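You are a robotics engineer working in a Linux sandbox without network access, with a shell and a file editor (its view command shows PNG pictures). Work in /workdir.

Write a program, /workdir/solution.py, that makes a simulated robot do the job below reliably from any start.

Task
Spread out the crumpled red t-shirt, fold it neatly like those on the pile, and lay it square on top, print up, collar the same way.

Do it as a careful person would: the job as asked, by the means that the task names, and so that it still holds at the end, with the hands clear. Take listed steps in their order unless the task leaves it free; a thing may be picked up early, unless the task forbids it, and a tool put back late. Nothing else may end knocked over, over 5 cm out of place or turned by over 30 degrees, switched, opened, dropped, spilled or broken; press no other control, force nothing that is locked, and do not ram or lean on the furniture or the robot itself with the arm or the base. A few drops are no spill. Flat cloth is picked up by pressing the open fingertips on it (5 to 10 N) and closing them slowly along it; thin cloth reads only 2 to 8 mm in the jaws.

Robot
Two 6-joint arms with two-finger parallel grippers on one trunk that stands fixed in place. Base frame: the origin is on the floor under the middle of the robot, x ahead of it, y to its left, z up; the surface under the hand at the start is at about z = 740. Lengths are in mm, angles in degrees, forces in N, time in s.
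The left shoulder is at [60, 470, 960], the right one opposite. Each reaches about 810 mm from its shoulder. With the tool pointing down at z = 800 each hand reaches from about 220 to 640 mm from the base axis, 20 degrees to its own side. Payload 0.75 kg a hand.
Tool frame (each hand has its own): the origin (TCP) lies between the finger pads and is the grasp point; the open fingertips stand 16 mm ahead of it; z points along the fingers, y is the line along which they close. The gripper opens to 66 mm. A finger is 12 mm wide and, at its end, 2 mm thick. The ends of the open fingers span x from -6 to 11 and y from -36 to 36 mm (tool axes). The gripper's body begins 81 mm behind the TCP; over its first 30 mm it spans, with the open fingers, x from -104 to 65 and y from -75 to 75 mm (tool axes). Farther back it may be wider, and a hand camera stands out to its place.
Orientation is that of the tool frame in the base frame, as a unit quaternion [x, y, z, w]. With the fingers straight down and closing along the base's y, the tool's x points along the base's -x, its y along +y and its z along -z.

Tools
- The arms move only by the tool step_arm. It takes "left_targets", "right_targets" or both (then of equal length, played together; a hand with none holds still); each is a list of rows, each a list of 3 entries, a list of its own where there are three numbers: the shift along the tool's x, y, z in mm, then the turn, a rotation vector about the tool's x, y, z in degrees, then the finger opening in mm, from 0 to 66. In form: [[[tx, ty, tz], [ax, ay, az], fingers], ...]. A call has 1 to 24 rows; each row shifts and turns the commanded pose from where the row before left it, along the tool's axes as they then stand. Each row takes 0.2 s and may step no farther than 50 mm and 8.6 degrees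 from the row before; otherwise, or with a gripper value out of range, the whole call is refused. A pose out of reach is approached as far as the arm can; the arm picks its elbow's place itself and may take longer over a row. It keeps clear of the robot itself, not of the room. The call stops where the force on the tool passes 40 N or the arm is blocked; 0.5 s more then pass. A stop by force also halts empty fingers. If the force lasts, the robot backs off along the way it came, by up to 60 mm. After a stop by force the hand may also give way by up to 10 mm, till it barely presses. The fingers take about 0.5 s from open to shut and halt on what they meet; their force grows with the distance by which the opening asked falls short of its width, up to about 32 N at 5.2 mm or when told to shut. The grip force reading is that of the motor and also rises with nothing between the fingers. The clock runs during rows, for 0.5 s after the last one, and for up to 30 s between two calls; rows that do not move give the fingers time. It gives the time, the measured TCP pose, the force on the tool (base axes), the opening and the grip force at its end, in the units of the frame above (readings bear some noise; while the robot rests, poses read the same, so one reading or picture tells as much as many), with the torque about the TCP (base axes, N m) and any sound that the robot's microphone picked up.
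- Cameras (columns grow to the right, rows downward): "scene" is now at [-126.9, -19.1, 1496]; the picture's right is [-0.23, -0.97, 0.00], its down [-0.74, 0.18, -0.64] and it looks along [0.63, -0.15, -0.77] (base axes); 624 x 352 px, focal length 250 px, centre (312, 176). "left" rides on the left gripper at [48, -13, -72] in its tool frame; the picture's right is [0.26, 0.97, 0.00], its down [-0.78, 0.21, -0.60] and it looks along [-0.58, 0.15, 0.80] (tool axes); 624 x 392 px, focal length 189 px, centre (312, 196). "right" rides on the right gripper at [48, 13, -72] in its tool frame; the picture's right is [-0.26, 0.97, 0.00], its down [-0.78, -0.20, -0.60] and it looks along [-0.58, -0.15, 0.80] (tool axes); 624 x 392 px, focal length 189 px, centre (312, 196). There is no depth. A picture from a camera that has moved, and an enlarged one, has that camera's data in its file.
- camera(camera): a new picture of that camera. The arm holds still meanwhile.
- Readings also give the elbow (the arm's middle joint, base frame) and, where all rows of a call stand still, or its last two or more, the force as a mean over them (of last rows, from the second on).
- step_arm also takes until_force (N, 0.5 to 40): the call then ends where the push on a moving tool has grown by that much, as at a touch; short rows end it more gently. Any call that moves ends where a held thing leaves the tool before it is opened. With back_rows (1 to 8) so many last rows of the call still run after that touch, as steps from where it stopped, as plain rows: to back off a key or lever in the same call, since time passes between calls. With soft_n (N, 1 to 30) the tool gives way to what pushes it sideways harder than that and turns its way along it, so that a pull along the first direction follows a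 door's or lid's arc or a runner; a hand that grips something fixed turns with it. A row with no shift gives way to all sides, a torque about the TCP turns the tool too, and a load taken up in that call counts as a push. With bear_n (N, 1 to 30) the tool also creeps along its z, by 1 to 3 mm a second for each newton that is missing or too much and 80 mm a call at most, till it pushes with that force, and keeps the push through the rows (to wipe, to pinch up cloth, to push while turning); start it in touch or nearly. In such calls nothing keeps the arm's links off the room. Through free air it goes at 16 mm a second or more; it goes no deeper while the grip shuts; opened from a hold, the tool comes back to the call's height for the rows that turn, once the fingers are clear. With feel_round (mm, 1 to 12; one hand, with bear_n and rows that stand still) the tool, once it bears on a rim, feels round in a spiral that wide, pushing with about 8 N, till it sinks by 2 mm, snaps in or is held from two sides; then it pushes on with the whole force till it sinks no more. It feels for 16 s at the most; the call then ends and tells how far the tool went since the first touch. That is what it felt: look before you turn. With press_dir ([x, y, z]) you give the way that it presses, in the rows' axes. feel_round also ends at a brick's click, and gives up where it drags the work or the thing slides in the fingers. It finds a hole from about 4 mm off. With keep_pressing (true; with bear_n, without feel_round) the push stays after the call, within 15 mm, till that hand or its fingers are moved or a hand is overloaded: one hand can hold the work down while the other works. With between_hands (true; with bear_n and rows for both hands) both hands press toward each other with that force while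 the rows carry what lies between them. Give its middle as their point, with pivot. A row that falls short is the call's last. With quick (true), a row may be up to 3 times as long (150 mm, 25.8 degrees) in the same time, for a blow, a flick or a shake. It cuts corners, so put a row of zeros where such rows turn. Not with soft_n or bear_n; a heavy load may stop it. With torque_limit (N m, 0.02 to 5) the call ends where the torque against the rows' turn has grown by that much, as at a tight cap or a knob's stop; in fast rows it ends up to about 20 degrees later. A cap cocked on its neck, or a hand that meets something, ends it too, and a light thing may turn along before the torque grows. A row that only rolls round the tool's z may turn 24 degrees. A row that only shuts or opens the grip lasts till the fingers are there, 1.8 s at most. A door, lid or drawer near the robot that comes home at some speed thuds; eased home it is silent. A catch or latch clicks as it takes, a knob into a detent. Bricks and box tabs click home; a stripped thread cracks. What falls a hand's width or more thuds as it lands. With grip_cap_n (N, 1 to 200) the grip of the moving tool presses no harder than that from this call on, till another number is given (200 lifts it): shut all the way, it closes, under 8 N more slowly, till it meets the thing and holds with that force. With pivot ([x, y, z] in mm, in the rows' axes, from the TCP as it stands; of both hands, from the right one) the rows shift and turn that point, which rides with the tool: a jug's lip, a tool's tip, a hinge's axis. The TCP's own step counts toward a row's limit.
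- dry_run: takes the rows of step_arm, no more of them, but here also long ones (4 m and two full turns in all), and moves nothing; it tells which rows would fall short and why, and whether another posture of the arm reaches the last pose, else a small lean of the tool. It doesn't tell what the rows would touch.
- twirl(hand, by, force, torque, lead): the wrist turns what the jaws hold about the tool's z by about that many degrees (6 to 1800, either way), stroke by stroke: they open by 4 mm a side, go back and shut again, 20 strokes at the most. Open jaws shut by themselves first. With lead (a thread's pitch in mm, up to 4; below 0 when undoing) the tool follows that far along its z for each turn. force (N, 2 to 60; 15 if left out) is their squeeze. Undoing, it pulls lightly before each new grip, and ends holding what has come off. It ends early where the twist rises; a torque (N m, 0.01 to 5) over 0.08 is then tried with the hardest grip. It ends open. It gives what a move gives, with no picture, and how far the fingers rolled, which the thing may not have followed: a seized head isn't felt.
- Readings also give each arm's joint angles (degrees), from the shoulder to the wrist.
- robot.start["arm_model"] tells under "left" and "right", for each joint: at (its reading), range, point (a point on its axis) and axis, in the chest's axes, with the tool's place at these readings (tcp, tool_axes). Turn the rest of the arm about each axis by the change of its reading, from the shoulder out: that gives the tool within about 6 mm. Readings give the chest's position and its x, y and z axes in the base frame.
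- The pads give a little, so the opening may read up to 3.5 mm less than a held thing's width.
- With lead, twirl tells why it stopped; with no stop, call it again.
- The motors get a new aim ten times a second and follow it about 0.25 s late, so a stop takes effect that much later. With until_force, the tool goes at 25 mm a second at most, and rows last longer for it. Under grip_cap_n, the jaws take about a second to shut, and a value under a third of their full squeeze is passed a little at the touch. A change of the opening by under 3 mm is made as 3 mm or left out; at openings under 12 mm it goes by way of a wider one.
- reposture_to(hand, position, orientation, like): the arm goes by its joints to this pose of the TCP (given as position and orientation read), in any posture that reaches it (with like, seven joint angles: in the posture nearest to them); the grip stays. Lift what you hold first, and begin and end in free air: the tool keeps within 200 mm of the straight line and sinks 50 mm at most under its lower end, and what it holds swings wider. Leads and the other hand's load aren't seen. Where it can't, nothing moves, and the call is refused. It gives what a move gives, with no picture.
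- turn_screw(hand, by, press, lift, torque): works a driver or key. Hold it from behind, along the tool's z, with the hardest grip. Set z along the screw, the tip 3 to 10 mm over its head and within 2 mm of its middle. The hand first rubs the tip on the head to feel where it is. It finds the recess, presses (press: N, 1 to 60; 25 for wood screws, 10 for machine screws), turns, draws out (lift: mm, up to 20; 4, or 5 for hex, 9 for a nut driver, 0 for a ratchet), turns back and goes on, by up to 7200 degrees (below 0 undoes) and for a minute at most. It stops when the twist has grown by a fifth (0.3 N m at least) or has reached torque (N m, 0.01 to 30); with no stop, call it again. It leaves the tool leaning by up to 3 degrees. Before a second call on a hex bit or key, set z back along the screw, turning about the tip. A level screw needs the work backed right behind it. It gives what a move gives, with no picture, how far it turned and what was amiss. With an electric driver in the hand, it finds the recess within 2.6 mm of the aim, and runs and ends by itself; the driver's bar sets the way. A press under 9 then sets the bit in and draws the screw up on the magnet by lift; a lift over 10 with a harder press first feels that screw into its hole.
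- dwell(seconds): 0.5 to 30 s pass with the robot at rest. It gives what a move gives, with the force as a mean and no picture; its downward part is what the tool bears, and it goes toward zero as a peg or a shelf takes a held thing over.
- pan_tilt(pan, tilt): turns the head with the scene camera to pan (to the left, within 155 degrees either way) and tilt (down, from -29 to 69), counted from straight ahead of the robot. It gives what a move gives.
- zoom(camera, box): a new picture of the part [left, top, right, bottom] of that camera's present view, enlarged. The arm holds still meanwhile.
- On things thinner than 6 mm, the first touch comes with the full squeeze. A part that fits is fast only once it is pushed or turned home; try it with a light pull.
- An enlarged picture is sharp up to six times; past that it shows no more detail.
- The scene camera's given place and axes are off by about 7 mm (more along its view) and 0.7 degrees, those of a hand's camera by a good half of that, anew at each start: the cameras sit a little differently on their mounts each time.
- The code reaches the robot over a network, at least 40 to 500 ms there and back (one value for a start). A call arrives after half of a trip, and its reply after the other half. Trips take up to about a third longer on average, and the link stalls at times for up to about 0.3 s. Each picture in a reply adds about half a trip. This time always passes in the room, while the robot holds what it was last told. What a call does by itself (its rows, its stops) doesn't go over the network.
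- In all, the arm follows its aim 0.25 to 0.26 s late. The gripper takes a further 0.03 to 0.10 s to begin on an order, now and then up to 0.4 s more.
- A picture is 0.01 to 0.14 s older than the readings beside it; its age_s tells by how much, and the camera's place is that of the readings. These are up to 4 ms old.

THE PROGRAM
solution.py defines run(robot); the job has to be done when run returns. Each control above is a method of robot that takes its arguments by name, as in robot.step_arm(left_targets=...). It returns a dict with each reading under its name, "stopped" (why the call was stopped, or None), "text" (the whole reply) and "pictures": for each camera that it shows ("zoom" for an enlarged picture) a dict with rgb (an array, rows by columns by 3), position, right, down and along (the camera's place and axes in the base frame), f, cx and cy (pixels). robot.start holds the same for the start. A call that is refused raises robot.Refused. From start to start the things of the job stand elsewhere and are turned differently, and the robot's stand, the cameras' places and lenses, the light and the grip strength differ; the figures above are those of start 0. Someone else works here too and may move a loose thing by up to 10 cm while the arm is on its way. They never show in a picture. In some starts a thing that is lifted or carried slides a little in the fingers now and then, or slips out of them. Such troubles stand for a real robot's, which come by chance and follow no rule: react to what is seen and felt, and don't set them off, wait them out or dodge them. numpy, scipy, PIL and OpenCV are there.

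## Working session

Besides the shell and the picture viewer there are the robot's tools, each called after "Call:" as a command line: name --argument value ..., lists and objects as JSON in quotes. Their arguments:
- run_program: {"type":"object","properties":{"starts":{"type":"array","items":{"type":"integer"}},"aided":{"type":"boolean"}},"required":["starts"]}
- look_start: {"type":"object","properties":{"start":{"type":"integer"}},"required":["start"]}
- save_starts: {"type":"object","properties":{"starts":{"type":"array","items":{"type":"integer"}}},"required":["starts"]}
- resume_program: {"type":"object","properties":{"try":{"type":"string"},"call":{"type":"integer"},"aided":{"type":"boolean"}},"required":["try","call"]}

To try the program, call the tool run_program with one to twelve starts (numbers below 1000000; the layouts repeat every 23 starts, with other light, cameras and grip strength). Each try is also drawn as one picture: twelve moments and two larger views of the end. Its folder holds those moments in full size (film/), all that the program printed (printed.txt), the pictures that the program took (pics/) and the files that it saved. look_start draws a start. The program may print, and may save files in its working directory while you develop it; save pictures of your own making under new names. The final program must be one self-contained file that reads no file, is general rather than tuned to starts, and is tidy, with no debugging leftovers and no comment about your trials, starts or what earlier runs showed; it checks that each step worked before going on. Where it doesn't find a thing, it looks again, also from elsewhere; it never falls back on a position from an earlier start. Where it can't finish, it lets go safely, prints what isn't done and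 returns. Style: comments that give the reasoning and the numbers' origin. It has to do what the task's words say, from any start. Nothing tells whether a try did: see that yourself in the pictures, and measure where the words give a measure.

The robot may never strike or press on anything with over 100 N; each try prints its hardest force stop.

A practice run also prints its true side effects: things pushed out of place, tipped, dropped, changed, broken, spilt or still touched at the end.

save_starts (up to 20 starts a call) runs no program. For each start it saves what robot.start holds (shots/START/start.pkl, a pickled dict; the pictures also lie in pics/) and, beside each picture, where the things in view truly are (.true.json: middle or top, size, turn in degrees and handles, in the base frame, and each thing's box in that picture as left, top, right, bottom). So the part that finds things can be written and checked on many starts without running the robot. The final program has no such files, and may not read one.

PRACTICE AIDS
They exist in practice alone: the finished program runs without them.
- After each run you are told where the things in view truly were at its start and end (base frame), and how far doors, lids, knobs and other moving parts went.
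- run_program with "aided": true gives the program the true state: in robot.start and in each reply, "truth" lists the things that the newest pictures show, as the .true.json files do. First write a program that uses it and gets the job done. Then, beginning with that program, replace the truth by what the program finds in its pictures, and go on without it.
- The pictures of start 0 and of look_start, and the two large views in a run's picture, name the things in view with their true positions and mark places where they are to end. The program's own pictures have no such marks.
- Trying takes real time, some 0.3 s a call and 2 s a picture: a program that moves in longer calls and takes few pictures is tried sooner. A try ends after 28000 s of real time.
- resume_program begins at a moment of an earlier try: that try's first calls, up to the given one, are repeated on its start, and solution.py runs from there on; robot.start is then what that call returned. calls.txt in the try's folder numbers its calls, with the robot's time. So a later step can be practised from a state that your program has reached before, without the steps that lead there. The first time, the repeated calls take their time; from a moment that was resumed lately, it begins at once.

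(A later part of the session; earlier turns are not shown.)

```bash
cd /workdir && sed -n 1,360p src/c_job.py
```

```text
# ---------------------------------------------------------------- looking and handling

WORK_BOX = [200, -270, TABLE], [740, 380, TABLE + 20]
PILE_BOX = [190, -560, TABLE], [640, -110, PILE_TOP + 30]
WHOLE_BOX = [190, -560, TABLE], [790, 520, PILE_TOP]


class Worker:
    """The robot's eye and hands, and what it can do with cloth."""

    def __init__(self, robot):
        self.robot, self.arms = robot, Arms(robot)
        self.fix = Rot.identity()
        self.view = None

    def turn_head(self, pan=0, tilt=45):
        self.robot.pan_tilt(pan=pan, tilt=tilt)
        self.view = Picture(self.robot.camera(camera='scene')['pictures']['scene'])

    def zoom(self, low, high):
        """An enlarged picture of the box between two corners."""
        pixels = self.view.project(np.array(np.meshgrid(*zip(low, high))).reshape(3, -1).T)
        size = vec(self.view.rgb.shape[1::-1])
        box = vec(np.clip(pixels.min(0), 0, size - 20), np.clip(pixels.max(0), 20, size))
        return Picture(self.robot.zoom(camera='scene', box=box.astype(int).tolist())['pictures']['zoom'], self.fix)

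    def search(self, what, find, box):
        """What find makes of a picture of the box; failing that, of the whole table with the head turned about."""
        found = find(self.zoom(*box))
        if found is None:
            for pan, tilt in ((0, 45), (-25, 52), (25, 52), (0, 62)):
                self.turn_head(pan, tilt)
                found = find(self.zoom(*WHOLE_BOX))
                if found is not None:
                    break
            self.turn_head()
        if found is None:
            raise Setback('%s is not in sight' % what)
        return found

    def find_shirt(self, height=TABLE + 4, box=WORK_BOX):
        def find(picture):
            sight = Sight(picture, height)
            return sight if area(sight.mask) > 0.1 * FLAT_AREA and not sight.cut_off else None

        return self.search('the red shirt', find, box)

    def glance(self, height=TABLE + 4):
        """As much of the shirt as shows past the hands."""
        sight = Sight(self.zoom(*WORK_BOX), height)
        if not sight.mask.any():
            raise Setback('the red shirt is hidden')
        return sight

    def calibrate(self):
        """Make the scene camera and the hands agree, by showing it the shut fingertips from the side."""
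        arms = self.arms
        box = [250, -230, TABLE], [640, 230, TABLE + 100]
        empty = self.zoom(*box)
        shown = []
        for x in (310, 560, 400, 480):
            arms.move(*({hand: Goal(vec(x, 80 * SIDE[hand], z), attitude(-80 * SIDE[hand], 42), 0) for hand in HANDS}
                        for z in (870, 835)))
            picture = self.zoom(*box)
            for hand in HANDS:
                pixel = find_fingertip(picture, empty, arms.tip(hand), arms.rot(hand))
                if pixel is not None:
                    shown.append((hand, arms.tip(hand) - picture.place, picture.ray(pixel)))
            if all(sum(whose == hand for whose, _, _ in shown) >= 2 for hand in HANDS):
                break
        if {whose for whose, _, _ in shown} == set(HANDS):
            # What the hands have in common is the camera's error; their own errors change with the posture.
            self.fix = Rot.align_vectors([sum(unit(read) for _, read, _ in shown)], [sum(ray for _, _, ray in shown)])[0]
        LOG('calibrated', len(shown), self.fix.as_rotvec(degrees=True).round(2))  #DEV
        self.step_aside()

    def step_aside(self, *hands):
        """Up and apart first: hands that lean toward each other would meet if they were set upright there."""
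        tips = {hand: self.arms.asked[hand].tip for hand in hands or HANDS}
        self.arms.move({hand: Goal(tip + [0, 0, np.clip(830 - tip[2], 0, 90)]) for hand, tip in tips.items()},
                       {hand: Goal(vec(tip[0], tip[1] + 60 * SIDE[hand], max(tip[2], 890))) for hand, tip in tips.items()},
                       {hand: self.arms.aside(hand) for hand in tips})

    def pinch(self, goals, sight, gap=36, thick=3, inward=0, least=0.45):
        """Pinch the cloth at each hand's goal; a hand that gets less than least tries again, wider and further in."""
        arms = self.arms
        if any(goal is None for goal in goals.values()):
            raise Spoilt('a hand does not reach the place to pinch')
        for attempt in range(3):
            arms.move({hand: Goal(goal.tip + [0, 0, 100], goal.rot, gap) for hand, goal in goals.items()},
                      {hand: Goal(goal.tip + [0, 0, 45 + (gap > 60) * 15]) for hand, goal in goals.items()})
            if attempt == 0 and area(opened(self.glance(sight.height).mask & (sight.depth < -14), 3)) > 900:
                raise Setback('the shirt has been moved')
            HOVER(self, goals)  #DEV
            self.press_and_shut(goals, gap, thick, inward)
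            goals = {hand: goal._replace(tip=goal.tip + vec(9 * sight.inward(goal.tip[:2]), 0))
                     for hand, goal in goals.items() if arms.gap(hand) < (least if attempt < 2 else 0.45)}
            if not goals:
                return
            gap = min(gap + 8, 66)
            arms.move({hand: Goal(gap=gap) for hand in goals})
        raise Setback('the fingers get no hold of the cloth')

    def press_and_shut(self, goals, gap, thick, inward):
        """Press the open fingertips with about 7 N on cloth so thick and shut them, moving inward by so much meanwhile."""
        arms = self.arms
        # Of jaws that lean sideways one finger touches first, and the hand has to sink by as much while they shut.
        sink = {hand: abs(goal.rot.apply([0, gap / 2, 0])[2]) for hand, goal in goals.items()}
        # The joints' lag stays as it is while the hands go on sinking, and their friction reads as 3 to 5 N from below.
        friction = {hand: max(arms.upward_force(hand), 3) for hand in goals}
        give = {hand: arms.give(hand) for hand in goals}
        arms.move({hand: Goal(goal.tip - arms.lag(hand) + [0, 0, sink[hand] + thick - 3 * give[hand]]) for hand, goal in goals.items()},
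                  step=25)
        for _ in range(6):
            push = {hand: arms.upward_force(hand) - friction[hand] for hand in goals}
            deeper = {hand: arms.asked[hand].tip - [0, 0, np.clip((7 - push[hand]) * give[hand] + 2 * (push[hand] < 2), -8, 12)]
                      for hand in goals}
            if min(push.values()) > 2.5:
                break
            arms.move({hand: Goal(tip) for hand, tip in deeper.items()})
        wait = {hand: Goal() for hand in goals}
        arms.move({hand: Goal(tip) for hand, tip in deeper.items()},
                  {hand: Goal(tip - [0, inward * SIDE[hand], sink[hand] + 1], gap=0) for hand, tip in deeper.items()}, wait)
        for _ in range(2):       # the jaws begin late at times, and creep through a thick bunch
            if not all(arms.has_shut(hand) for hand in goals):
                arms.move(wait)

    def carry(self, *ways, step=45):
        self.arms.move(*ways, step=step)
        for hand in ways[-1]:
            if not self.arms.holds(hand):
                raise Setback('the cloth has slipped from the %s hand' % hand)

    def steer(self, *ways, step=35):
        """Carry through the ways one by one, each time allowing for the lag that the one before ended with."""
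        for way in ways:
            self.carry({hand: goal._replace(tip=goal.tip - np.clip(self.arms.lag(hand), -25, 25)) for hand, goal in way.items()},
                       step=step)

    def turn_over(self, paths, drop):
        """Carry each hand's pinch along an arc from one point to another, ending drop above the table."""
        def at(hand, angle):
            (begin, end), part = paths[hand], (1 - np.cos(angle)) / 2
            # A little flatter than a half circle, so that the flap never gets taut and pulls at the rest.
            height = max(0.34 * np.linalg.norm(end - begin), 30) * np.sin(angle) + drop * angle / np.pi
            return Goal(vec(begin + part * (end - begin), TABLE + height), self.arms.asked[hand].rot)

        self.carry(*({hand: at(hand, angle) for hand in paths} for angle in np.linspace(0, np.pi, 7)[1:]), step=35)

    def let_go(self, *hands):
        self.arms.move({hand: Goal(gap=30) for hand in hands})
        self.step_aside(*hands)

    def wipe_off(self, wipes, gap=24):
        """Let go on the move: the cloth's end stands upright in the jaws, and the trailing finger lays it flat."""
        tips = {hand: self.arms.asked[hand].tip for hand in wipes}
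        try:
            self.arms.move(*({hand: Goal(tips[hand] + vec(part * wipes[hand], up), gap=gap) for hand in wipes}
                             for part, up in ((0.05, 0), (0.2, 0), (0.55, 0), (1, 0), (1.1, 40))))
        except Setback:          # a wipe that the other arm cuts short does no harm
            self.arms.move({hand: Goal(gap=gap) for hand in wipes})
        self.step_aside(*wipes)


def pair(x, y, z, span, square=False):
    """Both hands abreast in the air, span apart; if square, closing along x and leaning straight ahead."""
    def goal(hand, ahead):
        tip = [ahead, y + SIDE[hand] * span / 2, z]
        return in_air(hand, tip, -90 * SIDE[hand], toward=0) if square else in_air(hand, tip)

    reached = min(goal(hand, x).tip[0] for hand in HANDS)
    return {hand: goal(hand, reached) for hand in HANDS}


def facing(frame, span, v, z, yaw):
    """Both hands side by side over a frame that heads away from the robot, each turned by yaw toward the other."""
    return {hand: in_air(hand, vec(frame.place(SIDE[hand] * span / 2, v), z), frame.heading - yaw * SIDE[hand],
                         lean=22, toward=frame.heading - 0.8 * yaw * SIDE[hand]) for hand in HANDS}


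def astride(frame, us, v, z, slack=0):
    """Both hands at their u and this v of such a frame, but nearer each other by slack, closing across it.

    Leaning apart keeps their 150 mm rails clear and the outer fingers low. Any more, the right rail would meet the pile.
    """
    return {hand: Goal(vec(frame.place(us[hand] - SIDE[hand] * slack / 2, v), z), attitude(frame.heading, lean, frame.heading + toward))
            for hand, lean, toward in ((LEFT, 35, -55), (RIGHT, 24, 66))}


# ---------------------------------------------------------------- the job

GRIP_U, GRIP_V = 146, 372            # where the shoulders are pinched: by the seams, 18 mm inside their edge
LENGTH = 415                         # from the hem to the shoulders, where these are folded
FOLD = 86                            # the side folds' distance from the middle line; they end up some 5 mm wider
MIDDLE = 38                          # y of the work: both arms reach well there, and the pile can come near
ROOM = PILE_SIZE[0] / 2 + 12 + SLEEVE_TIP[0]     # from the pile's middle to that of a spread shirt beside it


class Job(Worker):
    def __init__(self, robot):
        super().__init__(robot)
        self.home = self.pile = None     # the pile's frame where it belongs, and where it was last seen
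        self.near = self.middle = 0      # where the table begins in x, and the y along which the work is done
        self.line = None                 # the shirt's frame: from the middle of its hem toward the robot
        self.gathered = []               # where the fingers have left the cloth in a bunch, which only looks like a corner
        self.hem_half = None             # the outline of the packet's lower half, in the packet's frame
        self.laid = False                # whether the shirt has been put on the pile
        self.beneath = None              # the pile's frame within that of the shirt on it
        self.shakes = self.restarts = 0

    def demand(self, met, what):
        """Begin anew if the shirt is not as it should be; after two new beginnings, make the best of it."""
        LOG('demand', what, met)  #DEV
        if not met and self.restarts < 2:
            raise Spoilt(what)

    def prepare(self):
        self.turn_head()
        self.step_aside()
        self.calibrate()
        self.near = find_near_edge(self.find_shirt())
        self.home = self.look_at_pile()
        LOG('pile', self.pile.origin, self.pile.heading, 'near', self.near); dump(self)  #DEV

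    # ------------------------------------------------------------ the pile

    def look_at_pile(self, pushed=False):
        before = self.pile
        if self.laid:
            packet = self.look_on_pile()[1]      # the shirt hides the pile and rides on it
            self.pile = Frame(packet.place(*self.beneath.origin), packet.heading + self.beneath.heading)
        else:
            self.pile = self.search('the pile', find_pile, PILE_BOX)
        if before and not pushed and np.linalg.norm(self.pile.origin - before.origin) > 40:
            # Someone else has moved it, so its place has moved too.
            self.home = Frame(self.home.origin + self.pile.origin - before.origin, self.home.heading)
        LOG('pile at', self.pile.origin.round(), round(self.pile.heading))  #DEV
        return self.pile

    def move_pile(self, goal, slack):
        """Slide the pile sideways till it is within slack of a frame: both open fingers push low on its bottom shirt."""
        arms, short = self.arms, 0
        for attempt in range(3):
            pile = self.pile
            miss = pile.local(goal.origin)[0]
            if abs(miss) < slack and abs(wrap(goal.heading - pile.heading)) < 20:
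                return
            sign = np.sign(miss)
            short = np.clip(miss, -25, 25) + short if attempt and miss * short >= 0 else 0

            def at(frame, clear, z):
                point = frame.place(-sign * (NEAT_SIZE[0] / 2 + clear), 0)
                return {RIGHT: Goal(vec(point, z), attitude(frame.heading + 90 * sign, 35), 66)}

            # The table may end 50 mm beside the pile, and the tips truly stand up to 10 lower than they are read.
            arms.move(at(pile, 45, 900), at(pile, 45, TABLE + 60), at(pile, 26, TABLE + 36))
            z = TABLE + 16 - arms.lag(RIGHT)[2]
            end = Frame(goal.place(short, 0), goal.heading)
            try:
                # The arm sinks by the joints' friction once it moves sideways, so it is sent a little higher.
                arms.move(at(pile, 22, z), at(pile, 7, z + 3), at(end, 0, z + 4), at(end, 0, z + 4), at(end, 26, z + 12), step=16)
                arms.move(at(end, 45, z + 36), at(end, 50, 900), {RIGHT: arms.aside(RIGHT)})
            except Setback:
                self.step_aside(RIGHT)
            self.look_at_pile(pushed=True)

    def take_off_pile(self):
        """If the shirt has come to lie on the pile, lift it straight off and put it on the table."""
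        sight = self.find_shirt(PILE_TOP + 12, WHOLE_BOX)
        above = PLAN[(sight.depth > 14) & (abs(self.pile.local(PLAN)) < PILE_SIZE / 2 - 15).all(2)]
        if len(above):
            point = above[np.argmax(self.pile.local(above) @ [-1, 1])]
            self.pinch({RIGHT: Goal(vec(point, PILE_TOP), attitude(0))}, sight, thick=12)
            self.carry({RIGHT: in_air(RIGHT, vec(self.pile.origin, PILE_TOP + 470))})
        self.laid, self.beneath = False, None
        if len(above):
            self.set_down()

    def make_room(self):
        """The pile has to stand a sleeve's length to the right of where the work is done."""
        self.look_at_pile()
        if self.pile.origin[1] > MIDDLE + 14 - ROOM:
            self.move_pile(Frame([self.home.origin[0], min(self.home.origin[1], MIDDLE - ROOM)], self.home.heading), 14)
        self.middle = max(self.pile.origin[1] + ROOM, MIDDLE)

    # ------------------------------------------------------------ spreading out

    def spread_out(self):
        """Work on the shirt till it lies flat and print down, with its collar toward the robot.

        Whatever trails when the shirt is laid down comes to lie flat, and gives the holds for the next lay.
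        """
        self.take_off_pile()
        self.make_room()
        lays = 0
        for _ in range(8):
            sight = self.find_shirt()
            seams = sight.find_seams()
            LOG('spread', seams and {h: p.round() for h, p in seams.items()}, 'area', round(area(sight.mask) / FLAT_AREA, 2), 'print', area(sight.printed))  #DEV
            if seams and area(sight.printed) > 600:
                # Print up. Taken by a sleeve with the hand from the other side, it comes out the other way round.
                tips = {hand: 1.4 * seams[OTHER[hand]] - 0.4 * seams[hand] for hand in HANDS}
                hand = min(HANDS, key=lambda each: np.linalg.norm(tips[each] - SHOULDER[each][:2]))
                self.shake_out(sight, hand, self.nearest_reached(hand, sight, tips[hand]), at_corner=True)
                lays = 0
            elif self.lies_flat(sight, lenient=lays >= 2):
                return
            elif seams and lays < 3 and all(self.shoulder_goals(sight, seams).values()):
                self.lay_by_shoulders(sight, seams)
                lays += 1
            else:
                # The heap's sharpest corner is trusted once; after that the slower and surer way is taken.
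                self.shakes += 1
                self.shake_out(sight, *self.sharpest_corner(sight), at_corner=self.shakes == 1)
                lays = 0
        raise Setback('the shirt does not come to lie flat')

    def lies_flat(self, sight, lenient=True):
        """Whether the shirt lies straight in its place and shows all its length and width; notes its middle line."""
        if area(sight.mask) < 0.86 * FLAT_AREA or area(sight.printed) > 600:
            return False
        body, neck = sight.find_body(), sight.find_neck()
        low, high = sight.sides(body, (40, 70, 100)), sight.sides(body, (160, 180, 200))
        up = unit(neck.mean(0) - low.mean(0))
        line = self.line = Frame(sight.edge(low.mean(0), -up), bearing(up))
        u, v = line.local(outline(sight.mask)).T
        # Length, width at the hem and at the chest, and the shorter sleeve.
        shown = v.max(), np.linalg.norm(low[0] - low[1]), np.linalg.norm(high[0] - high[1]), min(u.max(), -u.min())
        # Out of its place, turned, bent at the chest, and twisted at the neck.
        amiss = (line.place(0, 200)[1] - self.middle, wrap(line.heading - 180), line.local(high.mean(0))[0],
                 wrap(bearing(neck[0] - neck[1]) + 90 - line.heading))
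        LOG('line', line.origin.round(), round(line.heading, 1), 'shown', np.round(shown), 'amiss', np.round(amiss, 1))  #DEV
        least, most = ((395, 280, 280, 190), (50, 13, 18, 15)) if lenient else ((400, 290, 290, 205), (40, 9, 12, 12))
        return np.all(np.greater(shown, least)) and np.all(np.abs(amiss) < most)

    def nearest_reached(self, hand, sight, point):
        """The point just inside the shirt's outline that is nearest to this one, of those that the hand reaches."""
        edge = outline(sight.mask)
        for each in edge[np.argsort(np.linalg.norm(edge - point, axis=1))][::4]:
            if on_table(hand, each):
                return each + 14 * sight.inward(each)
        raise Setback('the shirt is out of reach')

    def sharpest_corner(self, sight):
        """A hand and the point for it to pinch: folds are round, so a sharp corner is likely the shirt's own."""
        edge, blunt = sight.corners()
        # The pile hides the table for 60 mm behind it, and the fingers need room beside it.
        free = (abs(self.pile.local(edge) - [0, 25]) > NEAT_SIZE / 2 + [35, 60]).any(1) & (edge[:, 0] > self.near)
        for spot in self.gathered:
            free &= np.linalg.norm(edge - spot, axis=1) > 80
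        for hand in HANDS if edge[:, 1].mean() > -130 else HANDS[::-1]:
            for index in np.argsort(blunt + np.linalg.norm(edge - SHOULDER[hand][:2], axis=1) / 8000)[:len(edge) // 2]:
                point = edge[index] + 16 * sight.inward(edge[index])
                if free[index] and on_table(hand, point):
                    return hand, point
        raise Setback('the shirt is out of reach')

    def take_lowest_end(self, hand):
```

```bash
cd /workdir && sed -n 360,700p src/c_job.py; cat src/dev_log.py exp/full.py build.sh final.sh
```

```text
    def take_lowest_end(self, hand):
        """Hang the shirt from this hand, lower it sideways so that its lowest end trails, and pinch that with the other."""
        side, other = SIDE[hand], OTHER[hand]
        x, y = max(365, self.near + 110), -45 if hand == LEFT else 90
        top = TABLE + 560                # the diagonal is 520 long, so from here all hangs free
        for _ in range(2):
            self.carry({hand: in_air(hand, self.arms.tip(hand) + [0, 0, 150])}, {hand: in_air(hand, [x, y, top])})
            self.carry({hand: in_air(hand, [x, y + 50 * side, top - 30])}, {hand: in_air(hand, [x, y + 220 * side, top - 190])})
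            sight = self.glance()
            edge, blunt = sight.corners()
            trail = np.where(edge[:, 0] < x + 135, 220 + side * (y - edge[:, 1]), 0)
            LOG('trail', trail.max())  #DEV
            if trail.max() > 135:
                break
            top -= min(195 - trail.max(), 120)       # it hangs shorter, and has to be lowered from further down
        # Of that end a sharp corner is taken, and rather on the far side, where the hanging part is not in the way.
        corner = edge[np.argmax(np.where(trail > trail.max() - 100, trail + 0.6 * edge[:, 0] - 700 * blunt, -np.inf))]
        self.pinch({other: on_table(other, corner + 19 * sight.inward(corner))}, sight, 40)

    def shake_out(self, sight, hand, point, at_corner):
        """Lay the shirt out by a diagonal.

        Hung from a corner, its lowest end is the opposite one. Hung from any other point, the lowest end is
        some corner at least, and the hands change over once.
        """
        self.gathered.append(point)
        self.pinch({hand: on_table(hand, point)}, sight)
        self.gathered.clear()
        self.take_lowest_end(hand)
        if not at_corner:
            self.carry({hand: in_air(hand, vec(self.arms.tip(hand)[:2] + [0, 50 * SIDE[hand]], TABLE + 140))})
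            self.let_go(hand)
            self.take_lowest_end(OTHER[hand])
        y = self.middle + 30
        span = self.stretch(y)
        # The shirt now hangs 300 deep. Laid away from the robot, its neck trails and comes to lie print down.
        self.carry(*(pair(x, y, TABLE + up, span) for x, up in ((325, 365), (355, 335), (580, 85), (620, 25))))
        self.gathered += [self.arms.tip(each)[:2] for each in HANDS]
        self.let_go(*HANDS)

    def stretch(self, y):
        """Raise both hands and part them till the cloth between them is nearly straight; gives their distance."""
        x = 520
        span = np.linalg.norm(self.arms.tip(LEFT) - self.arms.tip(RIGHT))
        self.carry(pair(450, y, 1090, span - 20), pair(x, y, 1140, span))
        zs, ys = np.meshgrid(np.arange(1220, 700, -CELL), np.arange(-300, 420, CELL), indexing='ij')
        for _ in range(2):
            upright = self.zoom([x, -250, TABLE], [x, 380, 1200]).sample(np.dstack([np.full_like(ys, x), ys, zs]))
            mask = largest(opened(is_red(upright), 1))
            between = (abs(ys[0] - y) < span / 8) & mask.any(0)
            if not between.any():
                raise Setback('the shirt is not seen hanging')
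            sag = np.mean([self.arms.tip(hand)[2] for hand in HANDS]) - np.median(zs[mask.argmax(0), 0][between])
            slack = 8 * max(sag, 0) ** 2 / (3 * span)     # a parabola's length beyond its chord
            LOG('span', span, 'sag', sag, 'slack', slack)  #DEV
            if slack < 12 or span >= 490:
                break
            span = min(span + 0.9 * slack, 490)
            self.carry(pair(x, y, 1140, span))
        return span

    @staticmethod
    def shoulder_goals(sight, seams):
        """Each hand's goal at a shoulder, closing along the shirt."""
        up = bearing(seams[LEFT] - seams[RIGHT]) + 90
        return {hand: on_table(hand, sight.within(seams[hand] + (GRIP_V - SEAM[1]) * direction(up), 15), up + 90 * SIDE[hand])
                for hand in HANDS}

    def lay_by_shoulders(self, sight, seams):
        """Hang the shirt from its shoulders and lay it toward the robot, so that the hem trails flat."""
        goals = self.shoulder_goals(sight, seams)
        self.pinch(goals, sight, 34)
        self.gathered.clear()
        end = max(self.near + 50, 304)       # the collar stands 55 beyond the pinches and has to land on the table

        def at(ahead, up, lean=0):
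            hands = pair(end + ahead, self.middle, TABLE + up, 2 * GRIP_U + 8, square=True)
            return {hand: goal._replace(rot=attitude(-90 * SIDE[hand], lean, 180)) if lean else goal for hand, goal in hands.items()}

        self.carry({hand: Goal(goal.tip + [20, 0, 120]) for hand, goal in goals.items()}, at(150, GRIP_V + 52))
        SNAP(self, (400, -250, 740), (500, 380, 1200))  #DEV
        # Turning back without a pause swings the hem out behind, so that it does not roll under as it lands.
        # At the end the fingers point at the robot, which holds the collar up till it is let go.
        self.carry(at(GRIP_V, GRIP_V + 24), at(GRIP_V - 50, GRIP_V - 41), at(150, 135, 5), at(60, 50, 25), at(20, 24, 32), at(0, 15, 32))
        SNAP(self, *WORK_BOX)  #DEV
        self.let_go(*HANDS)

    # ------------------------------------------------------------ folding

    def fold_sleeves(self):
        """Carry each sleeve's tip across the back till its shoulder is folded at FOLD; the side comes along."""
        sight = self.find_shirt()
        if not self.lies_flat(sight):
            raise Spoilt('the shirt does not lie flat')
        line = self.line
        edge = line.local(outline(sight.mask))
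        # The line heads for the robot, so the left hand's side is that of negative u.
        tips = {hand: edge[np.argmax(edge @ [-SIDE[hand], 0.15])] + [20 * SIDE[hand], -3] for hand in HANDS}
        self.pinch({hand: on_table(hand, line.place(*tips[hand]), line.heading + 180) for hand in HANDS}, sight, 40)
        for hand, lowest in zip(HANDS, (17, 23)):      # any lower, the fingers drag the layers beneath along
            sign = -SIDE[hand]
            outward = sign * line.axes[0]
            u, v = tips[hand] * [sign, 1]
            if v > 280:          # a sleeve that has merely swung about its seam straightens half way as it is carried
                straight = SEAM + unit(SLEEVE_TIP - SEAM) * min(np.hypot(u - SEAM[0], v - SEAM[1]), 116) - [10, 9]
                u, v = (vec(u, v) + straight) / 2
            # The tip's mirror image, less the 25 mm that the jaws gather and 15 more, since a fold cannot be let out
            # again; 12 toward the collar keeps the side straight.
            self.turn_over({hand: (line.place(*tips[hand]), line.place(sign * (2 * FOLD + 40 - u), v + 12))}, lowest + 20)
            sight = self.glance(TABLE + 8)
            across, shoulder = (sign * line.local(sight.sides(line, range(330, 385, 10)))[:, 0])[::-sign]
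            armpit = max(sign * line.local(sight.edge(line.place(0, v), outward))[0] for v in range(215, 265, 10))
            if armpit < shoulder - 35:       # hidden by the arm
                armpit = shoulder
            # The first fold pulls the whole shirt 4 mm its way; the second has to give the right width.
            wanted = FOLD - 4 if hand == LEFT else across + 2 * FOLD
            # A fold follows its tip half way. Toward the collar the tip pulls at the armpit, else at the shoulder.
            excess = np.clip(vec(shoulder, armpit) - wanted, -4, 32)
            shift = -(excess @ [1.2, 0.8]) * outward + np.clip(excess @ [-1.6, 1.6], -28, 12) * line.axes[1]
            LOG('fold at', across, shoulder, armpit, 'shift', (shift @ line.axes.T).round(), 'more', excess @ [1.2, 0.8])  #DEV
            place = self.arms.asked[hand].tip[:2]
            self.carry({hand: Goal(vec(place + 0.75 * shift, TABLE + lowest + 14))}, {hand: Goal(vec(place + shift, TABLE + lowest))}, step=25)
            self.wipe_off({hand: -38 * outward})

    def look_at_strip(self):
        """The shirt with its sides folded in, and its outline in the frame of its middle line."""
        sight = self.find_shirt(TABLE + 8)
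        top, low = (sight.sides(self.line, vs).mean(0) for vs in ((300, 330, 360), (100, 140, 180)))
        # A hem that flares unevenly feigns a turn of up to 4 degrees.
        turn = wrap(bearing(top - low) - self.line.heading)
        heading = self.line.heading + turn - np.clip(turn, -4, 4)
        self.line = Frame(sight.edge(top - 230 * direction(heading), -direction(heading)), heading)
        edge = self.line.local(outline(sight.mask))
        strip(sight, self.line); LOG('strip', self.line.origin.round(), round(self.line.heading, 1), 'length', edge[:, 1].max().round(), 'top', abs(edge[edge[:, 1] > 200, 0]).max().round(), 'all', abs(edge[:, 0]).max().round())  #DEV
        if edge[:, 1].max() < 360 or abs(edge[edge[:, 1] > 200, 0]).max() > 125:
            raise Spoilt('the sides are not folded in')
        return sight, edge

    def tuck_hem(self):
        """The sleeves' pull fades toward the hem and leaves it too wide: bring its flaps further in.

        The hands take turns, as their rails would meet over the middle.
        """
        sight, edge = self.look_at_strip()
        for hand, allowed in ((LEFT, 98), (RIGHT, 98), (LEFT, 103), (RIGHT, 103)):
            line, sign, hem = self.line, -SIDE[hand], edge[edge[:, 1] < 85]
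            width, v = hem[np.argmax(sign * hem[:, 0])] * [sign, 1]
            LOG('hem', hand, width, v)  #DEV
            if width > 112 and width + v > 158:
                # The corner has been dragged up along the table, not turned over. Its place is nearer the hem.
                corner = line.place(sign * width, v)
                begin, v = line.local(corner + 19 * sight.inward(corner)) * [sign, 1]
                end, down, yaw, gap, wipe = 53, 18, line.heading + 180, 38, 28
            elif width > allowed:
                # A narrow flap lies on top: it is taken by its middle, and its edge follows after 22 mm.
                begin, v = width - 0.6 * (HEM[0] - width), 42
                end, down, yaw, gap, wipe = max(begin - (width - FOLD - 4) - 22, 22), 0, line.heading + 90 * SIDE[hand], 30, 0
            else:
                continue
            path = [self.reached_along(hand, line, sign * u, max(each, 20)) for u, each in ((begin, v), (end, v - down))]
            self.pinch({hand: on_table(hand, path[0], yaw)}, sight, gap)
            self.turn_over({hand: path}, 14)
            self.wipe_off({hand: -sign * wipe * line.axes[0]})
            sight, edge = self.look_at_strip()

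    @staticmethod
    def reached_along(hand, line, u, v):
        """The place at u and v of the middle line's frame, moved toward the robot as far as the hand's reach asks."""
        places = line.place(u, v + np.arange(0, 80, 4))
        return next((place for place in places if on_table(hand, place)), places[-1])

    def fold_in_half(self):
        """Bring the shoulders over the hem, and so far beyond it that the packet is as long as those on the pile."""
        sight, edge = self.look_at_strip()
        self.demand(abs(edge[:, 0]).max() < 108, 'the sides are not folded in neatly')
        line = self.line
        # Pinch 16 mm inside each corner of the shoulders, clear of the stiff neckband.
        points = {hand: sight.edge(side + 16 * SIDE[hand] * line.axes[0], line.axes[1]) - 16 * line.axes[1]
                  for hand, side in zip(HANDS, sight.sides(line, range(335, 375, 8))[::-1])}
        # The fingers close across the corner, and point at the robot so far that the rails clear its plate.
        short = max(max(250, self.near + 12) - min(point[0] for point in points.values()), 0)
        points = {hand: point - short * line.axes[1] for hand, point in points.items()}
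        self.pinch({hand: on_table(hand, points[hand], line.heading + 55 * SIDE[hand], 28) for hand in HANDS}, sight, 35, thick=14)
        span = np.linalg.norm(points[LEFT] - points[RIGHT])
        here = Frame((points[LEFT] + points[RIGHT]) / 2, line.heading + 180)
        # The hem has to come to x = 575 for the hands to reach past it; lifting alone draws it in by 30.
        back = np.clip(line.origin[0] - 605, 0, here.origin[0] - 210)
        lifted = Frame(here.place(0, -back), here.heading)
        self.carry(facing(here, span - 12, -0.3 * back, TABLE + 80, 120), facing(lifted, span - 14, 0, TABLE + 125, 112))
        sight = self.glance(TABLE + 6)
        # What still lies on the table has swung after the hands, and the top half is laid along it.
        far = here.local(line.origin)[1] - back - 30
        there = Frame(sight.sides(here, far - vec(60, 75, 90)).mean(0), here.heading)
        hem = np.mean([there.local(sight.edge(there.place(u, 0), there.axes[1]))[1] for u in (-55, 0, 55)])
        # The top half gets half of what the shoulders pass the hem by; the bend and the hem's sliding along take 20.
        end = hem + 2 * (NEAT_SIZE[1] - 16) - LENGTH - short
        LOG('length', 'back', back, 'hem', there.place(0, hem), 'end', there.place(0, end), 'heading', here.heading, there.heading)  #DEV
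        # Lower than 110 the sleeves drag and bunch up; much higher they swing out sideways. The way down is an
        # arc about the fold, since a top half that still slid forward would take the bottom half along.
        for ahead, up, yaw in ((0.75 * (end - there.local(lifted.origin)[1]), 118, 102), (170, 126, 88), (66, 122, 74), (34, 85, 66), (13, 50, 60), (0, 21, 60)):
            self.steer(facing(there, span - 2, end - ahead, TABLE + up, yaw))
        self.wipe_off({hand: 38 * there.axes[1] + 6 * SIDE[hand] * there.axes[0] for hand in HANDS})
        self.hem_half = self.look_at_packet()[1].local(outline(sight.mask))

    # ------------------------------------------------------------ onto the pile

    def look_at_packet(self):
        sight = self.find_shirt(TABLE + 13)
        packet, size = fit_box(sight.mask, self.line.heading + 180, 3)
        LOG('packet', packet.origin.round(), round(packet.heading, 1), size.round(), 'out', sticks_out(sight.mask, packet, size), 'print', area(sight.printed))  #DEV
        if abs(size - SEEN_SIZE).max() > 55 or area(sight.printed) < 1500:
            raise Spoilt('the shirt is not folded in half')
        self.demand(abs(size - SEEN_SIZE).max() < 25 and sticks_out(sight.mask, packet, size) < 15, 'the packet is not neat')
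        return sight, packet, size

    def lay_on_pile(self):
        """Carry the packet by both sides of its open end, through all layers, and lay it away from the robot."""
        if self.laid:
            return
        _, packet, size = self.look_at_packet()
        self.look_at_pile()
        # The pile comes as near as leaves 28 mm for a finger beside the packet. It is steered toward x = 380 on
        # the way: farther out the left hand does not reach it, and nearer the hands would meet the robot's plate.
        heading = np.interp(self.pile.origin[0], [320, 470], [-12, 20])
        y = packet.origin[1] - size[0] / 2 - 28 - Frame([0, 0], abs(heading) + 3).place(*NEAT_SIZE / 2)[1]
        y = min(y, -215)
        x = self.pile.origin[0] - (y - self.pile.origin[1]) * np.tan(np.radians(heading))
        self.move_pile(Frame([x, y], heading), 16)
        sight, packet, size = self.look_at_packet()
        # The hem lies hidden under the shoulders. The pinches stay 32 short of it and 27 inside the narrower half,
        # so that the outer fingers come down just beside that half's edges.
        u, v = self.hem_half.T
        grip = np.clip(min(v[abs(u - each) < 10].max(initial=0) for each in (-45, 45)) - 32, 0, size[1] / 2 - 45)
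        us = {hand: SIDE[hand] * max((SIDE[hand] * u)[(abs(v - grip) < 6) & (SIDE[hand] * u > 0)].min(initial=size[0] / 2) - 27, 40)
              for hand in HANDS}
        tail = size[1] / 2 + grip
        LOG('tail', tail, 'grip', packet.place(0, grip), us)  #DEV
        # The top half alone, bunched in the jaws, reads up to 4.5 mm.
        self.pinch(astride(packet, us, grip, TABLE), sight, 66, thick=14, inward=6, least=4.8)
        us = {hand: packet.local(self.arms.tip(hand)[:2])[0] for hand in HANDS}
        clear = PILE_TOP + tail + 40
        self.carry(*(astride(packet, us, grip - back, z, 8) for back, z in ((10, TABLE + 70), (60, TABLE + 150), (90, clear))), step=30)
        pile = self.pile = find_pile(self.zoom(*PILE_BOX)) or self.pile
        LOG('pile at', self.pile.origin.round(), round(self.pile.heading))  #DEV
        end = grip - 3                   # the tail does not lie out fully, so the packet ends up this much farther
        self.steer(*(astride(pile, us, end - back * tail, z, 6 * back) for back, z in
                     ((0.97, clear), (0.92, PILE_TOP + tail), (0.45, PILE_TOP + 0.7 * tail), (0.06, PILE_TOP + 50), (0, PILE_TOP + 18))),
                   step=30)
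        LOG('at', [vec(pile.local(self.arms.tip(h)[:2]), self.arms.tip(h)[2] - PILE_TOP).round() for h in HANDS], 'end', end)  #DEV
        self.laid = True
        self.wipe_off({hand: 40 * SIDE[hand] * pile.axes[0] for hand in HANDS}, 38)

    def look_on_pile(self):
        sight = self.find_shirt(PILE_TOP + 12, PILE_BOX)
        return sight, *fit_box(sight.mask, self.pile.heading, 3)

    def amiss_on_pile(self):
        """What is wrong with the shirt on the pile by the task's measures, if anything."""
        sight, packet, size = self.look_on_pile()
        self.beneath = self.beneath or Frame(packet.local(self.pile.origin), self.pile.heading - packet.heading)
        edges = abs(self.pile.local(packet.origin)) + abs(size - SEEN_SIZE) / 2
        LOG('on pile', self.pile.local(packet.origin).round(), round(wrap(packet.heading - self.pile.heading), 1), size.round(), 'out', sticks_out(sight.mask, packet, size))  #DEV
        if edges.max() > 25 or abs(wrap(packet.heading - self.pile.heading)) > 12:
            return 'the shirt does not lie square on the pile'
        if abs(size - SEEN_SIZE).max() > 25 or sticks_out(sight.mask, packet, size) > 15:
            return 'the shirt on the pile is not folded neatly'
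        return None

    def check_on_pile(self):
        amiss = self.amiss_on_pile()
        self.demand(amiss is None, amiss)

    # ------------------------------------------------------------ the whole

    def set_down(self):
        """Lower what is still held onto the middle of the table, and clear the hands."""
        arms = self.arms
        holding = [hand for hand in HANDS if arms.asked[hand].gap == 0 and arms.tip(hand)[2] > TABLE + 70]
        empty = [hand for hand in HANDS if hand not in holding]
        if empty:
            self.let_go(*empty)
        if holding:
            span = np.linalg.norm(arms.tip(LEFT) - arms.tip(RIGHT)) * (len(holding) - 1)
            high = max(TABLE + 250, *(arms.tip(hand)[2] for hand in holding))
            arms.move(*({hand: Goal(vec(x, self.middle + 30 + SIDE[hand] * span / 2, z)) for hand in holding}
                        for x, z in ((520, high), (480, TABLE + 170), (self.near + 110, TABLE + 40))))
            self.let_go(*holding)

    def attempt(self, step):
        """Run a step; after a setback, clear the hands and give the setback."""
        try:
            step()
            return None
        except (Setback, self.robot.Refused) as setback:
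            print('%s: %s' % (step.__name__, setback))
            LOG('SETBACK', step.__name__, setback)  #DEV
            for _ in range(2):
                with suppress(Setback, self.robot.Refused):
                    self.set_down()
                    return setback
            for hand in HANDS:
                with suppress(self.robot.Refused):
                    self.arms.unwind(hand)
            return setback

    def finish(self):
        """Put the pile back in its place and say how the job stands."""
        amiss = self.amiss_on_pile() if self.laid else 'the shirt is not folded and on the pile'
        if not self.laid:
            with suppress(Setback):
                self.look_at_pile()
        self.move_pile(self.home, 22)
        print('Not done: %s.' % amiss if amiss else 'The shirt lies folded on the pile.')
        if np.linalg.norm(self.pile.origin - self.home.origin) > 50:
            print('Not done: the pile is not back in its place.')

    def do(self):
        steps = [self.prepare, self.spread_out, self.fold_sleeves, self.tuck_hem, self.fold_in_half, self.lay_on_pile,
                 self.check_on_pile]
        stage = setbacks = 0
        while stage < len(steps) and setbacks < 10:
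            setback = self.attempt(steps[stage])
            setbacks += setback is not None
            if setback is None:
                stage += 1
            elif isinstance(setback, Spoilt):
                stage, self.restarts = 1, self.restarts + (stage > 1)
        if self.home is None or (self.attempt(self.finish) and self.attempt(self.finish)):
            print('Not done: the job could not be finished.')


def run(robot):
    Job(robot).do()


# ---- dev logging
import time as _time, pickle as _pickle, os as _os
_T=[_time.time()]
def LOG(*a):
    with open('log.txt','a') as f: print(*a,file=f)
class Spy:
    def __init__(s,robot): s.r=robot; s.start=robot.start; s.Refused=robot.Refused; s.n=0; s.clock=robot.start['clock']; s.limit=s.clock+280; s.truth(robot.start)
    def truth(s,r):
        for t in r.get('truth') or []:
            if 'own_corners' in t: s.shirt=t; LOG('     truth',np.array(t['own_corners']).astype(int).tolist(),'neck',np.array(t['neck']).astype(int).tolist(),'open',t['lies_open'],'top',t['top_z'],'centre',t['centre'],'corners',np.array(t['corners']).astype(int).tolist())
            if t['name']=='folded green t-shirt' and t['centre'][2]>785 and t['centre']!=s.__dict__.get('pile'): s.pile=t['centre']; LOG('     green',t['centre'],t['yaw'])
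    def __getattr__(s,name):
        def call(**kw):
            import sys
            if s.clock>s.limit: raise SystemError('dev time limit')
            r=getattr(s.r,name)(**kw); s.n+=1; s.clock=r.get('clock') or s.clock
            fr=sys._getframe(1); who=[]
            while fr and len(who)<2:
                if fr.f_code.co_name not in('play','move','run','<module>'): who.append(fr.f_code.co_name)
                fr=fr.f_back
            line=f"{s.n} t={r.get('clock','')} real={_time.time()-_T[0]:.0f} {name} {'<'.join(who)}"; _T[0]=_time.time()
            if name=='step_arm':
                for h in HANDS:
                    if h+'_targets' in kw:
                        tip=np.array(r[h+'_position'])+Rot.from_quat(r[h+'_orientation']).apply(TIP)
                        line+=f" | {h[0]} {tip.round().astype(int).tolist()} F{np.round(r[h+'_contact_force']).astype(int).tolist()} gap {r[h+'_finger_gap']}/{r[h+'_grip_force']:.0f} w{np.round(r[h+'_joint angles'][4:]).astype(int).tolist()}"
                extra=[l for l in r['text'].split('\n') if not l.startswith(('left_','right_','chest','head','clock','stops so far','left joints','right joints'))]
                if extra or r['stopped']: line+=f"\n    !! {r['stopped']} {extra}"
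            LOG(line); s.truth(r); return r
        return call
def dump(j): _pickle.dump(dict(fix=j.fix.as_rotvec(),pile=(j.pile.origin,j.pile.heading),near=j.near,middle=j.middle,view=j.view.__dict__),open('state.pkl','wb'))
def restore(robot,run):
    import glob
    d=_pickle.load(open(glob.glob('/workdir/runs/'+run+'*/state.pkl')[0],'rb')); j=Job(robot)
    j.fix=Rot.from_rotvec(d['fix']); j.home=j.pile=Frame(*d['pile']); j.near=d['near']; j.middle=d['middle']; j.view=Picture.__new__(Picture); j.view.__dict__=d['view']
    dump(j); return j
def variant():
    import fcntl
    with open('/workdir/exp/queue','r+') as f:
        fcntl.flock(f,fcntl.LOCK_EX); L=f.read().strip().split('\n'); f.seek(0); f.truncate(); f.write('\n'.join(L[1:]+L[:1])+'\n')
    LOG('variant',L[0]); print(L[0]); return eval('dict('+L[0]+')')
def SNAP(j,low=(200,-520,740),high=(620,200,1050)): j.zoom(low,high)
def strip(s,f,vs=range(20,420,55)): LOG('   widths',[(v,)+tuple(round(f.local(s.edge(f.place(0,v),sg*f.axes[0]))[0]) for sg in(-1,1)) for v in vs])
def HOVER(j,goals):
    for h,g in goals.items():
        j.robot.camera(camera=h); LOG('hover',h,g.tip.round(1).tolist(),j.arms.tip(h).round(1).tolist())
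class Dev(Job):
    def prepare(s):
        Job.prepare(s)
        if THOROUGH and s.home.origin[0]>380: s.shakes=1
def run(robot):
    robot=Spy(robot); j=Dev(robot); j.restarts=2
    try: j.do()
    except SystemError as e: print(e)
THOROUGH=True
#!/bin/bash
cd /workdir; cat src/[a-c]_*.py src/dev_log.py exp/$1.py > solution.py; python -m py_compile solution.py
#!/bin/bash
cd /workdir; cat src/[a-c]_*.py | grep -v '#DEV$' > solution.py; python -m py_compile solution.py
```

```bash
cd /workdir && ls runs | tail -8; for r in runs/047*; do echo == $r; grep -v "truth\|widths\|green\|^hover\|^chain" $r/log.txt | awk '/^packet/{f=1} f' | cut -c1-260; done
```

```text
044_start0
044_start20
045_start13
045_start14
046_start30
046_start39
047_start31
047_start39
== runs/047_start31
packet [504.  64.] 6.1 [205. 225.] out 4.877999757773338 print 3084.0
demand the packet is not neat True
123 t= real=2 zoom zoom<search
packet [503.  64.] 5.1 [205. 224.] out 5.88587970136102 print 3068.0
demand the packet is not neat True
124 t= real=2 zoom zoom<search
pile at [ 421. -331.] 2
125 t=207.3 real=5 step_arm move_pile<lay_on_pile | r [428, -449, 780] F[3, -1, 3] gap 65.8/0 w[42, 58, -137]
126 t=211.0 real=10 step_arm move_pile<lay_on_pile | r [417, -329, 761] F[-5, 1, 0] gap 65.8/0 w[48, 51, -133]
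127 t=215.6 real=5 step_arm move_pile<lay_on_pile | r [298, -469, 974] F[2, -1, -4] gap 39.8/0 w[1, 77, -1]
128 t= real=1 zoom zoom<search
pile at [ 394. -219.] 12
129 t= real=1 zoom zoom<search
packet [503.  64.] 5.1 [204. 224.] out 5.807296552750259 print 3088.0
demand the packet is not neat True
tail 144.96960357414923 grip [536.32266054  66.90059774] {'left': np.float64(51.308884374580714), 'right': np.float64(-71.60788270795379)}
130 t=220.2 real=5 step_arm pinch<lay_on_pile | l [532, 121, 803] F[-7, 4, 3] gap 65.9/0 w[26, 22, 16] | r [541, -5, 802] F[-15, -12, 0] gap 65.8/0 w[14, 60, 30]
131 t= real=6 zoom zoom<glance
132 t= real=2 camera HOVER<pinch
133 t= real=1 camera HOVER<pinch
134 t=223.1 real=7 step_arm press_and_shut<pinch | l [534, 117, 771] F[-8, 5, 8] gap 65.8/0 w[32, 18, 10] | r [545, 0, 768] F[4, 3, 3] gap 65.8/0 w[16, 51, 27]
135 t=224.1 real=14 step_arm press_and_shut<pinch | l [535, 116, 770] F[-7, 5, 8] gap 65.7/0 w[32, 18, 10] | r [546, 0, 760] F[1, 1, 6] gap 65.7/0 w[17, 50, 26]
136 t=225.1 real=10 step_arm press_and_shut<pinch | l [536, 115, 770] F[-5, 4, 8] gap 65.7/0 w[33, 18, 9] | r [547, 1, 759] F[-14, -12, 12] gap 65.5/0 w[17, 49, 26]
137 t=227.3 real=29 step_arm press_and_shut<pinch | l [541, 106, 759] F[-9, 6, 11] gap 5.1/30 w[36, 16, 8] | r [550, 9, 748] F[-1, 0, 8] gap 9.3/30 w[20, 41, 23]
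138 t=230.3 real=36 step_arm carry<lay_on_pile | l [445, 96, 970] F[0, 1, -6] gap 5.0/30 w[7, 41, 44] | r [451, 4, 963] F[-1, -2, -5] gap 9.0/30 w[10, 74, 41]
139 t= real=8 zoom zoom<lay_on_pile
pile at [ 394. -219.] 13
140 t=234.0 real=52 step_arm carry<steer | l [280, -209, 1001] F[-3, 17, -3] gap 4.8/30 w[-26, 55, 100] | r [301, -296, 1010] F[7, 3, 2] gap 9.0/31 w[22, 68, 2]
141 t=235.4 real=24 step_arm carry<steer | l [285, -209, 953] F[0, -5, 3] gap 4.8/30 w[-26, 54, 100] | r [303, -298, 954] F[1, 1, 4] gap 9.0/30 w[25, 56, -5]
142 t=236.9 real=24 step_arm carry<steer | l [350, -188, 900] F[-6, 17, 0] gap 4.8/30 w[-22, 52, 93] | r [367, -284, 899] F[-6, -2, 0] gap 9.0/30 w[29, 48, -12]
143 t=238.3 real=12 step_arm carry<steer | l [407, -178, 854] F[-4, 9, 1] gap 4.8/30 w[-21, 43, 90] | r [427, -270, 852] F[-8, -2, 2] gap 9.0/30 w[32, 44, -17]
144 t=239.6 real=9 step_arm carry<steer | l [415, -178, 829] F[1, -4, 4] gap 4.8/30 w[-22, 39, 90] | r [438, -268, 821] F[-8, -2, 2] gap 9.0/30 w[34, 41, -20]
at [array([35., 30., 27.]), array([-57.,  32.,  19.])] end 30.048340718150854
145 t=241.4 real=27 step_arm wipe_off<lay_on_pile | l [404, -131, 832] F[7, -16, -3] gap 37.8/0 w[-17, 50, 84] | r [445, -311, 845] F[-3, -1, -6] gap 38.0/0 w[32, 49, -22]
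146 t=245.5 real=16 step_arm step_aside<wipe_off | l [301, 466, 976] F[6, 0, -2] gap 40.8/0 w[1, 76, 0] | r [304, -468, 977] F[8, 1, 2] gap 41.0/0 w[1, 76, -1]
147 t= real=1 zoom zoom<search
148 t=247.3 real=1 pan_tilt turn_head<search
149 t= real=1 camera turn_head<search
150 t= real=1 zoom zoom<search
151 t=249.6 real=1 pan_tilt turn_head<search
152 t= real=1 camera turn_head<search
on pile [0. 2.] 10.0 [202. 218.] out 5.405030853034674
demand None True
153 t= real=1 zoom zoom<search
on pile [0. 2.] 10.0 [201. 218.] out 5.886867598164244
154 t=254.8 real=4 step_arm move_pile<finish | r [367, -98, 781] F[3, 6, 2] gap 66.0/0 w[-23, 94, 141]
155 t=258.5 real=44 step_arm move_pile<finish | r [417, -212, 765] F[-7, -9, 2] gap 66.0/0 w[-24, 83, 144]
156 t=262.8 real=4 step_arm move_pile<finish | r [301, -470, 977] F[7, -1, 0] gap 40.0/0 w[1, 76, -1]
157 t= real=1 zoom zoom<search
pile at [ 411. -339.] -3
== runs/047_start39
packet [503. -11.] 7.1 [193. 218.] out 11.165762235885367 print 3644.0
demand the packet is not neat True
120 t= real=1 zoom zoom<search
packet [503. -11.] 7.1 [193. 218.] out 11.537533444562996 print 3628.0
demand the packet is not neat True
121 t= real=1 zoom zoom<search
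pile at [ 321. -339.] 2
122 t=194.1 real=2 step_arm move_pile<lay_on_pile | r [328, -457, 781] F[2, -1, 4] gap 65.9/0 w[43, 52, -149]
123 t=196.8 real=3 step_arm move_pile<lay_on_pile | r [321, -363, 755] F[-3, 1, 1] gap 65.9/0 w[74, 38, -153]
    !! stopped in row 10 (right hand): the force on the tool passed its limit at 40 N (the readings are from after the stop); the commanded pose is now the measured one ['stopped in row 10 (right hand): the force on the tool passed its limit at 40 N (the readi
124 t=200.8 real=3 step_arm step_aside<move_pile | r [297, -472, 978] F[-7, -1, -4] gap 40.0/0 w[1, 77, -1]
125 t= real=2 zoom zoom<search
pile at [ 313. -259.] 2
126 t= real=1 zoom zoom<search
packet [503. -12.] 7.1 [193. 218.] out 11.408198575955907 print 3628.0
demand the packet is not neat True
tail 141.89890288313575 grip [535.94259818  -7.50898643] {'left': np.float64(69.25635763406504), 'right': np.float64(-63.66806538374114)}
127 t=204.9 real=3 step_arm pinch<lay_on_pile | l [529, 62, 803] F[-8, 7, 2] gap 65.9/0 w[13, 24, 36] | r [544, -76, 803] F[-8, -6, 3] gap 65.9/0 w[18, 54, 19]
128 t= real=1 zoom zoom<glance
129 t= real=2 camera HOVER<pinch
130 t= real=1 camera HOVER<pinch
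131 t=207.4 real=2 step_arm press_and_shut<pinch | l [529, 60, 768] F[-4, 3, 3] gap 65.9/0 w[16, 20, 34] | r [545, -73, 759] F[-12, -8, 3] gap 65.9/0 w[19, 50, 18]
132 t=208.4 real=5 step_arm press_and_shut<pinch | l [529, 59, 760] F[1, 0, 4] gap 65.9/0 w[17, 19, 33] | r [546, -71, 759] F[-15, -12, 13] gap 65.9/0 w[19, 50, 17]
133 t=209.4 real=5 step_arm press_and_shut<pinch | l [531, 57, 757] F[-8, 7, 12] gap 65.2/0 w[17, 18, 32] | r [547, -71, 759] F[-13, -10, 9] gap 65.9/0 w[19, 50, 17]
134 t=211.2 real=19 step_arm press_and_shut<pinch | l [532, 51, 743] F[-4, 5, 8] gap 3.9/21 w[18, 16, 32] | r [550, -61, 753] F[-10, -7, 12] gap 8.4/18 w[20, 48, 17]
135 t=212.7 real=27 step_arm pinch<lay_on_pile | l [532, 40, 757] F[-7, 2, 14] gap 63.8/0 w[18, 16, 32]
136 t=214.3 real=24 step_arm pinch<lay_on_pile | l [530, 69, 809] F[3, -2, 3] gap 65.9/0 w[16, 24, 33]
137 t= real=4 camera HOVER<pinch
138 t=215.9 real=20 step_arm press_and_shut<pinch | l [528, 71, 765] F[4, -2, 4] gap 65.9/0 w[20, 18, 28]
139 t=216.9 real=19 step_arm press_and_shut<pinch | l [527, 71, 756] F[-3, 2, 7] gap 65.8/0 w[21, 17, 27]
140 t=218.8 real=27 step_arm press_and_shut<pinch | l [530, 64, 740] F[-5, 5, 10] gap 3.5/4 w[22, 15, 27]
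141 t=219.8 real=8 step_arm press_and_shut<pinch | l [530, 64, 740] F[-5, 4, 10] gap 3.4/4 w[22, 15, 27]
142 t=220.8 real=6 step_arm press_and_shut<pinch | l [530, 64, 740] F[-4, 5, 10] gap 3.4/4 w[22, 15, 27]
143 t=222.1 real=20 step_arm pinch<lay_on_pile | l [532, 53, 754] F[-7, 1, 14] gap 63.6/0 w[22, 15, 27]
144 t=223.7 real=29 step_arm pinch<lay_on_pile | l [532, 59, 807] F[-2, 1, 3] gap 65.7/0 w[13, 25, 36]
145 t= real=4 camera HOVER<pinch
146 t=225.3 real=23 step_arm press_and_shut<pinch | l [533, 60, 767] F[2, -2, 2] gap 65.7/0 w[17, 20, 32]
147 t=226.3 real=20 step_arm press_and_shut<pinch | l [532, 61, 755] F[-4, 4, 6] gap 65.5/0 w[18, 19, 30]
148 t=228.2 real=22 step_arm press_and_shut<pinch | l [537, 55, 741] F[-9, 7, 11] gap 7.8/5 w[20, 17, 30]
149 t=231.2 real=23 step_arm carry<lay_on_pile | l [443, 42, 962] F[0, 1, -5] gap 2.0/21 w[0, 43, 55] | r [456, -74, 957] F[1, -1, -5] gap 7.4/16 w[14, 66, 30]
150 t= real=2 zoom zoom<lay_on_pile
pile at [ 313. -260.] 2
151 t=234.8 real=36 step_arm carry<steer | l [204, -206, 1007] F[-3, 18, -5] gap 2.0/21 w[-21, 58, 92] | r [208, -312, 1009] F[4, 5, 3] gap 7.4/16 w[15, 68, 27]
152 t=236.2 real=17 step_arm carry<steer | l [208, -208, 945] F[-3, 20, -3] gap 2.0/22 w[-20, 60, 91] | r [213, -317, 948] F[-1, 1, 5] gap 7.4/16 w[18, 55, 20]
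153 t=237.6 real=24 step_arm carry<steer | l [277, -198, 902] F[-4, 18, -1] gap 2.0/22 w[-16, 56, 84] | r [275, -315, 896] F[-7, -2, -1] gap 7.4/16 w[27, 42, 1]
154 t=238.9 real=22 step_arm carry<steer | l [331, -195, 851] F[-6, 19, 2] gap 2.0/21 w[-14, 49, 80] | r [338, -312, 854] F[-8, -1, 2] gap 7.4/16 w[34, 35, -13]
155 t=240.1 real=15 step_arm carry<steer | l [341, -201, 825] F[0, -1, 2] gap 2.0/22 w[-15, 42, 81] | r [350, -310, 823] F[-2, 0, 4] gap 7.4/16 w[42, 29, -22]
at [array([57., 31., 23.]), array([-52.,  34.,  21.])] end 29.86893093613797
156 t=241.9 real=17 step_arm wipe_off<lay_on_pile | l [338, -154, 837] F[5, -16, -2] gap 37.9/0 w[-13, 44, 78] | r [344, -357, 848] F[-1, 0, -8] gap 38.4/0 w[35, 39, -22]
157 t=245.9 real=6 step_arm step_aside<wipe_off | l [299, 467, 971] F[1, 0, -6] gap 40.9/0 w[2, 77, -1] | r [298, -472, 971] F[1, -1, -7] gap 38.4/0 w[1, 76, -1]
158 t= real=1 zoom zoom<search
159 t=247.7 real=1 pan_tilt turn_head<search
160 t= real=1 camera turn_head<search
161 t= real=1 zoom zoom<search
162 t=249.8 real=1 pan_tilt turn_head<search
163 t= real=1 camera turn_head<search
on pile [-15. -17.] 9.5 [206. 207.] out 7.859541196023073
demand None True
164 t= real=1 zoom zoom<search
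on pile [-14. -16.] 7.0 [207. 206.] out 8.214202589139632
165 t=254.9 real=3 step_arm move_pile<finish | r [309, -138, 780] F[1, 3, 2] gap 65.9/0 w[-17, 88, 154]
166 t=258.1 real=26 step_arm move_pile<finish | r [317, -223, 763] F[-3, -8, 2] gap 65.9/0 w[-21, 75, 155]
167 t=262.3 real=11 step_arm move_pile<finish | r [298, -471, 974] F[-2, 1, -5] gap 40.0/0 w[0, 76, -1]
168 t= real=1 zoom zoom<search
169 t=264.0 real=1 pan_tilt turn_head<search
170 t= real=1 camera turn_head<search
171 t= real=1 zoom zoom<search
172 t=266.1 real=1 pan_tilt turn_head<search
173 t= real=1 camera turn_head<search
pile at [ 335. -356.] 2
```

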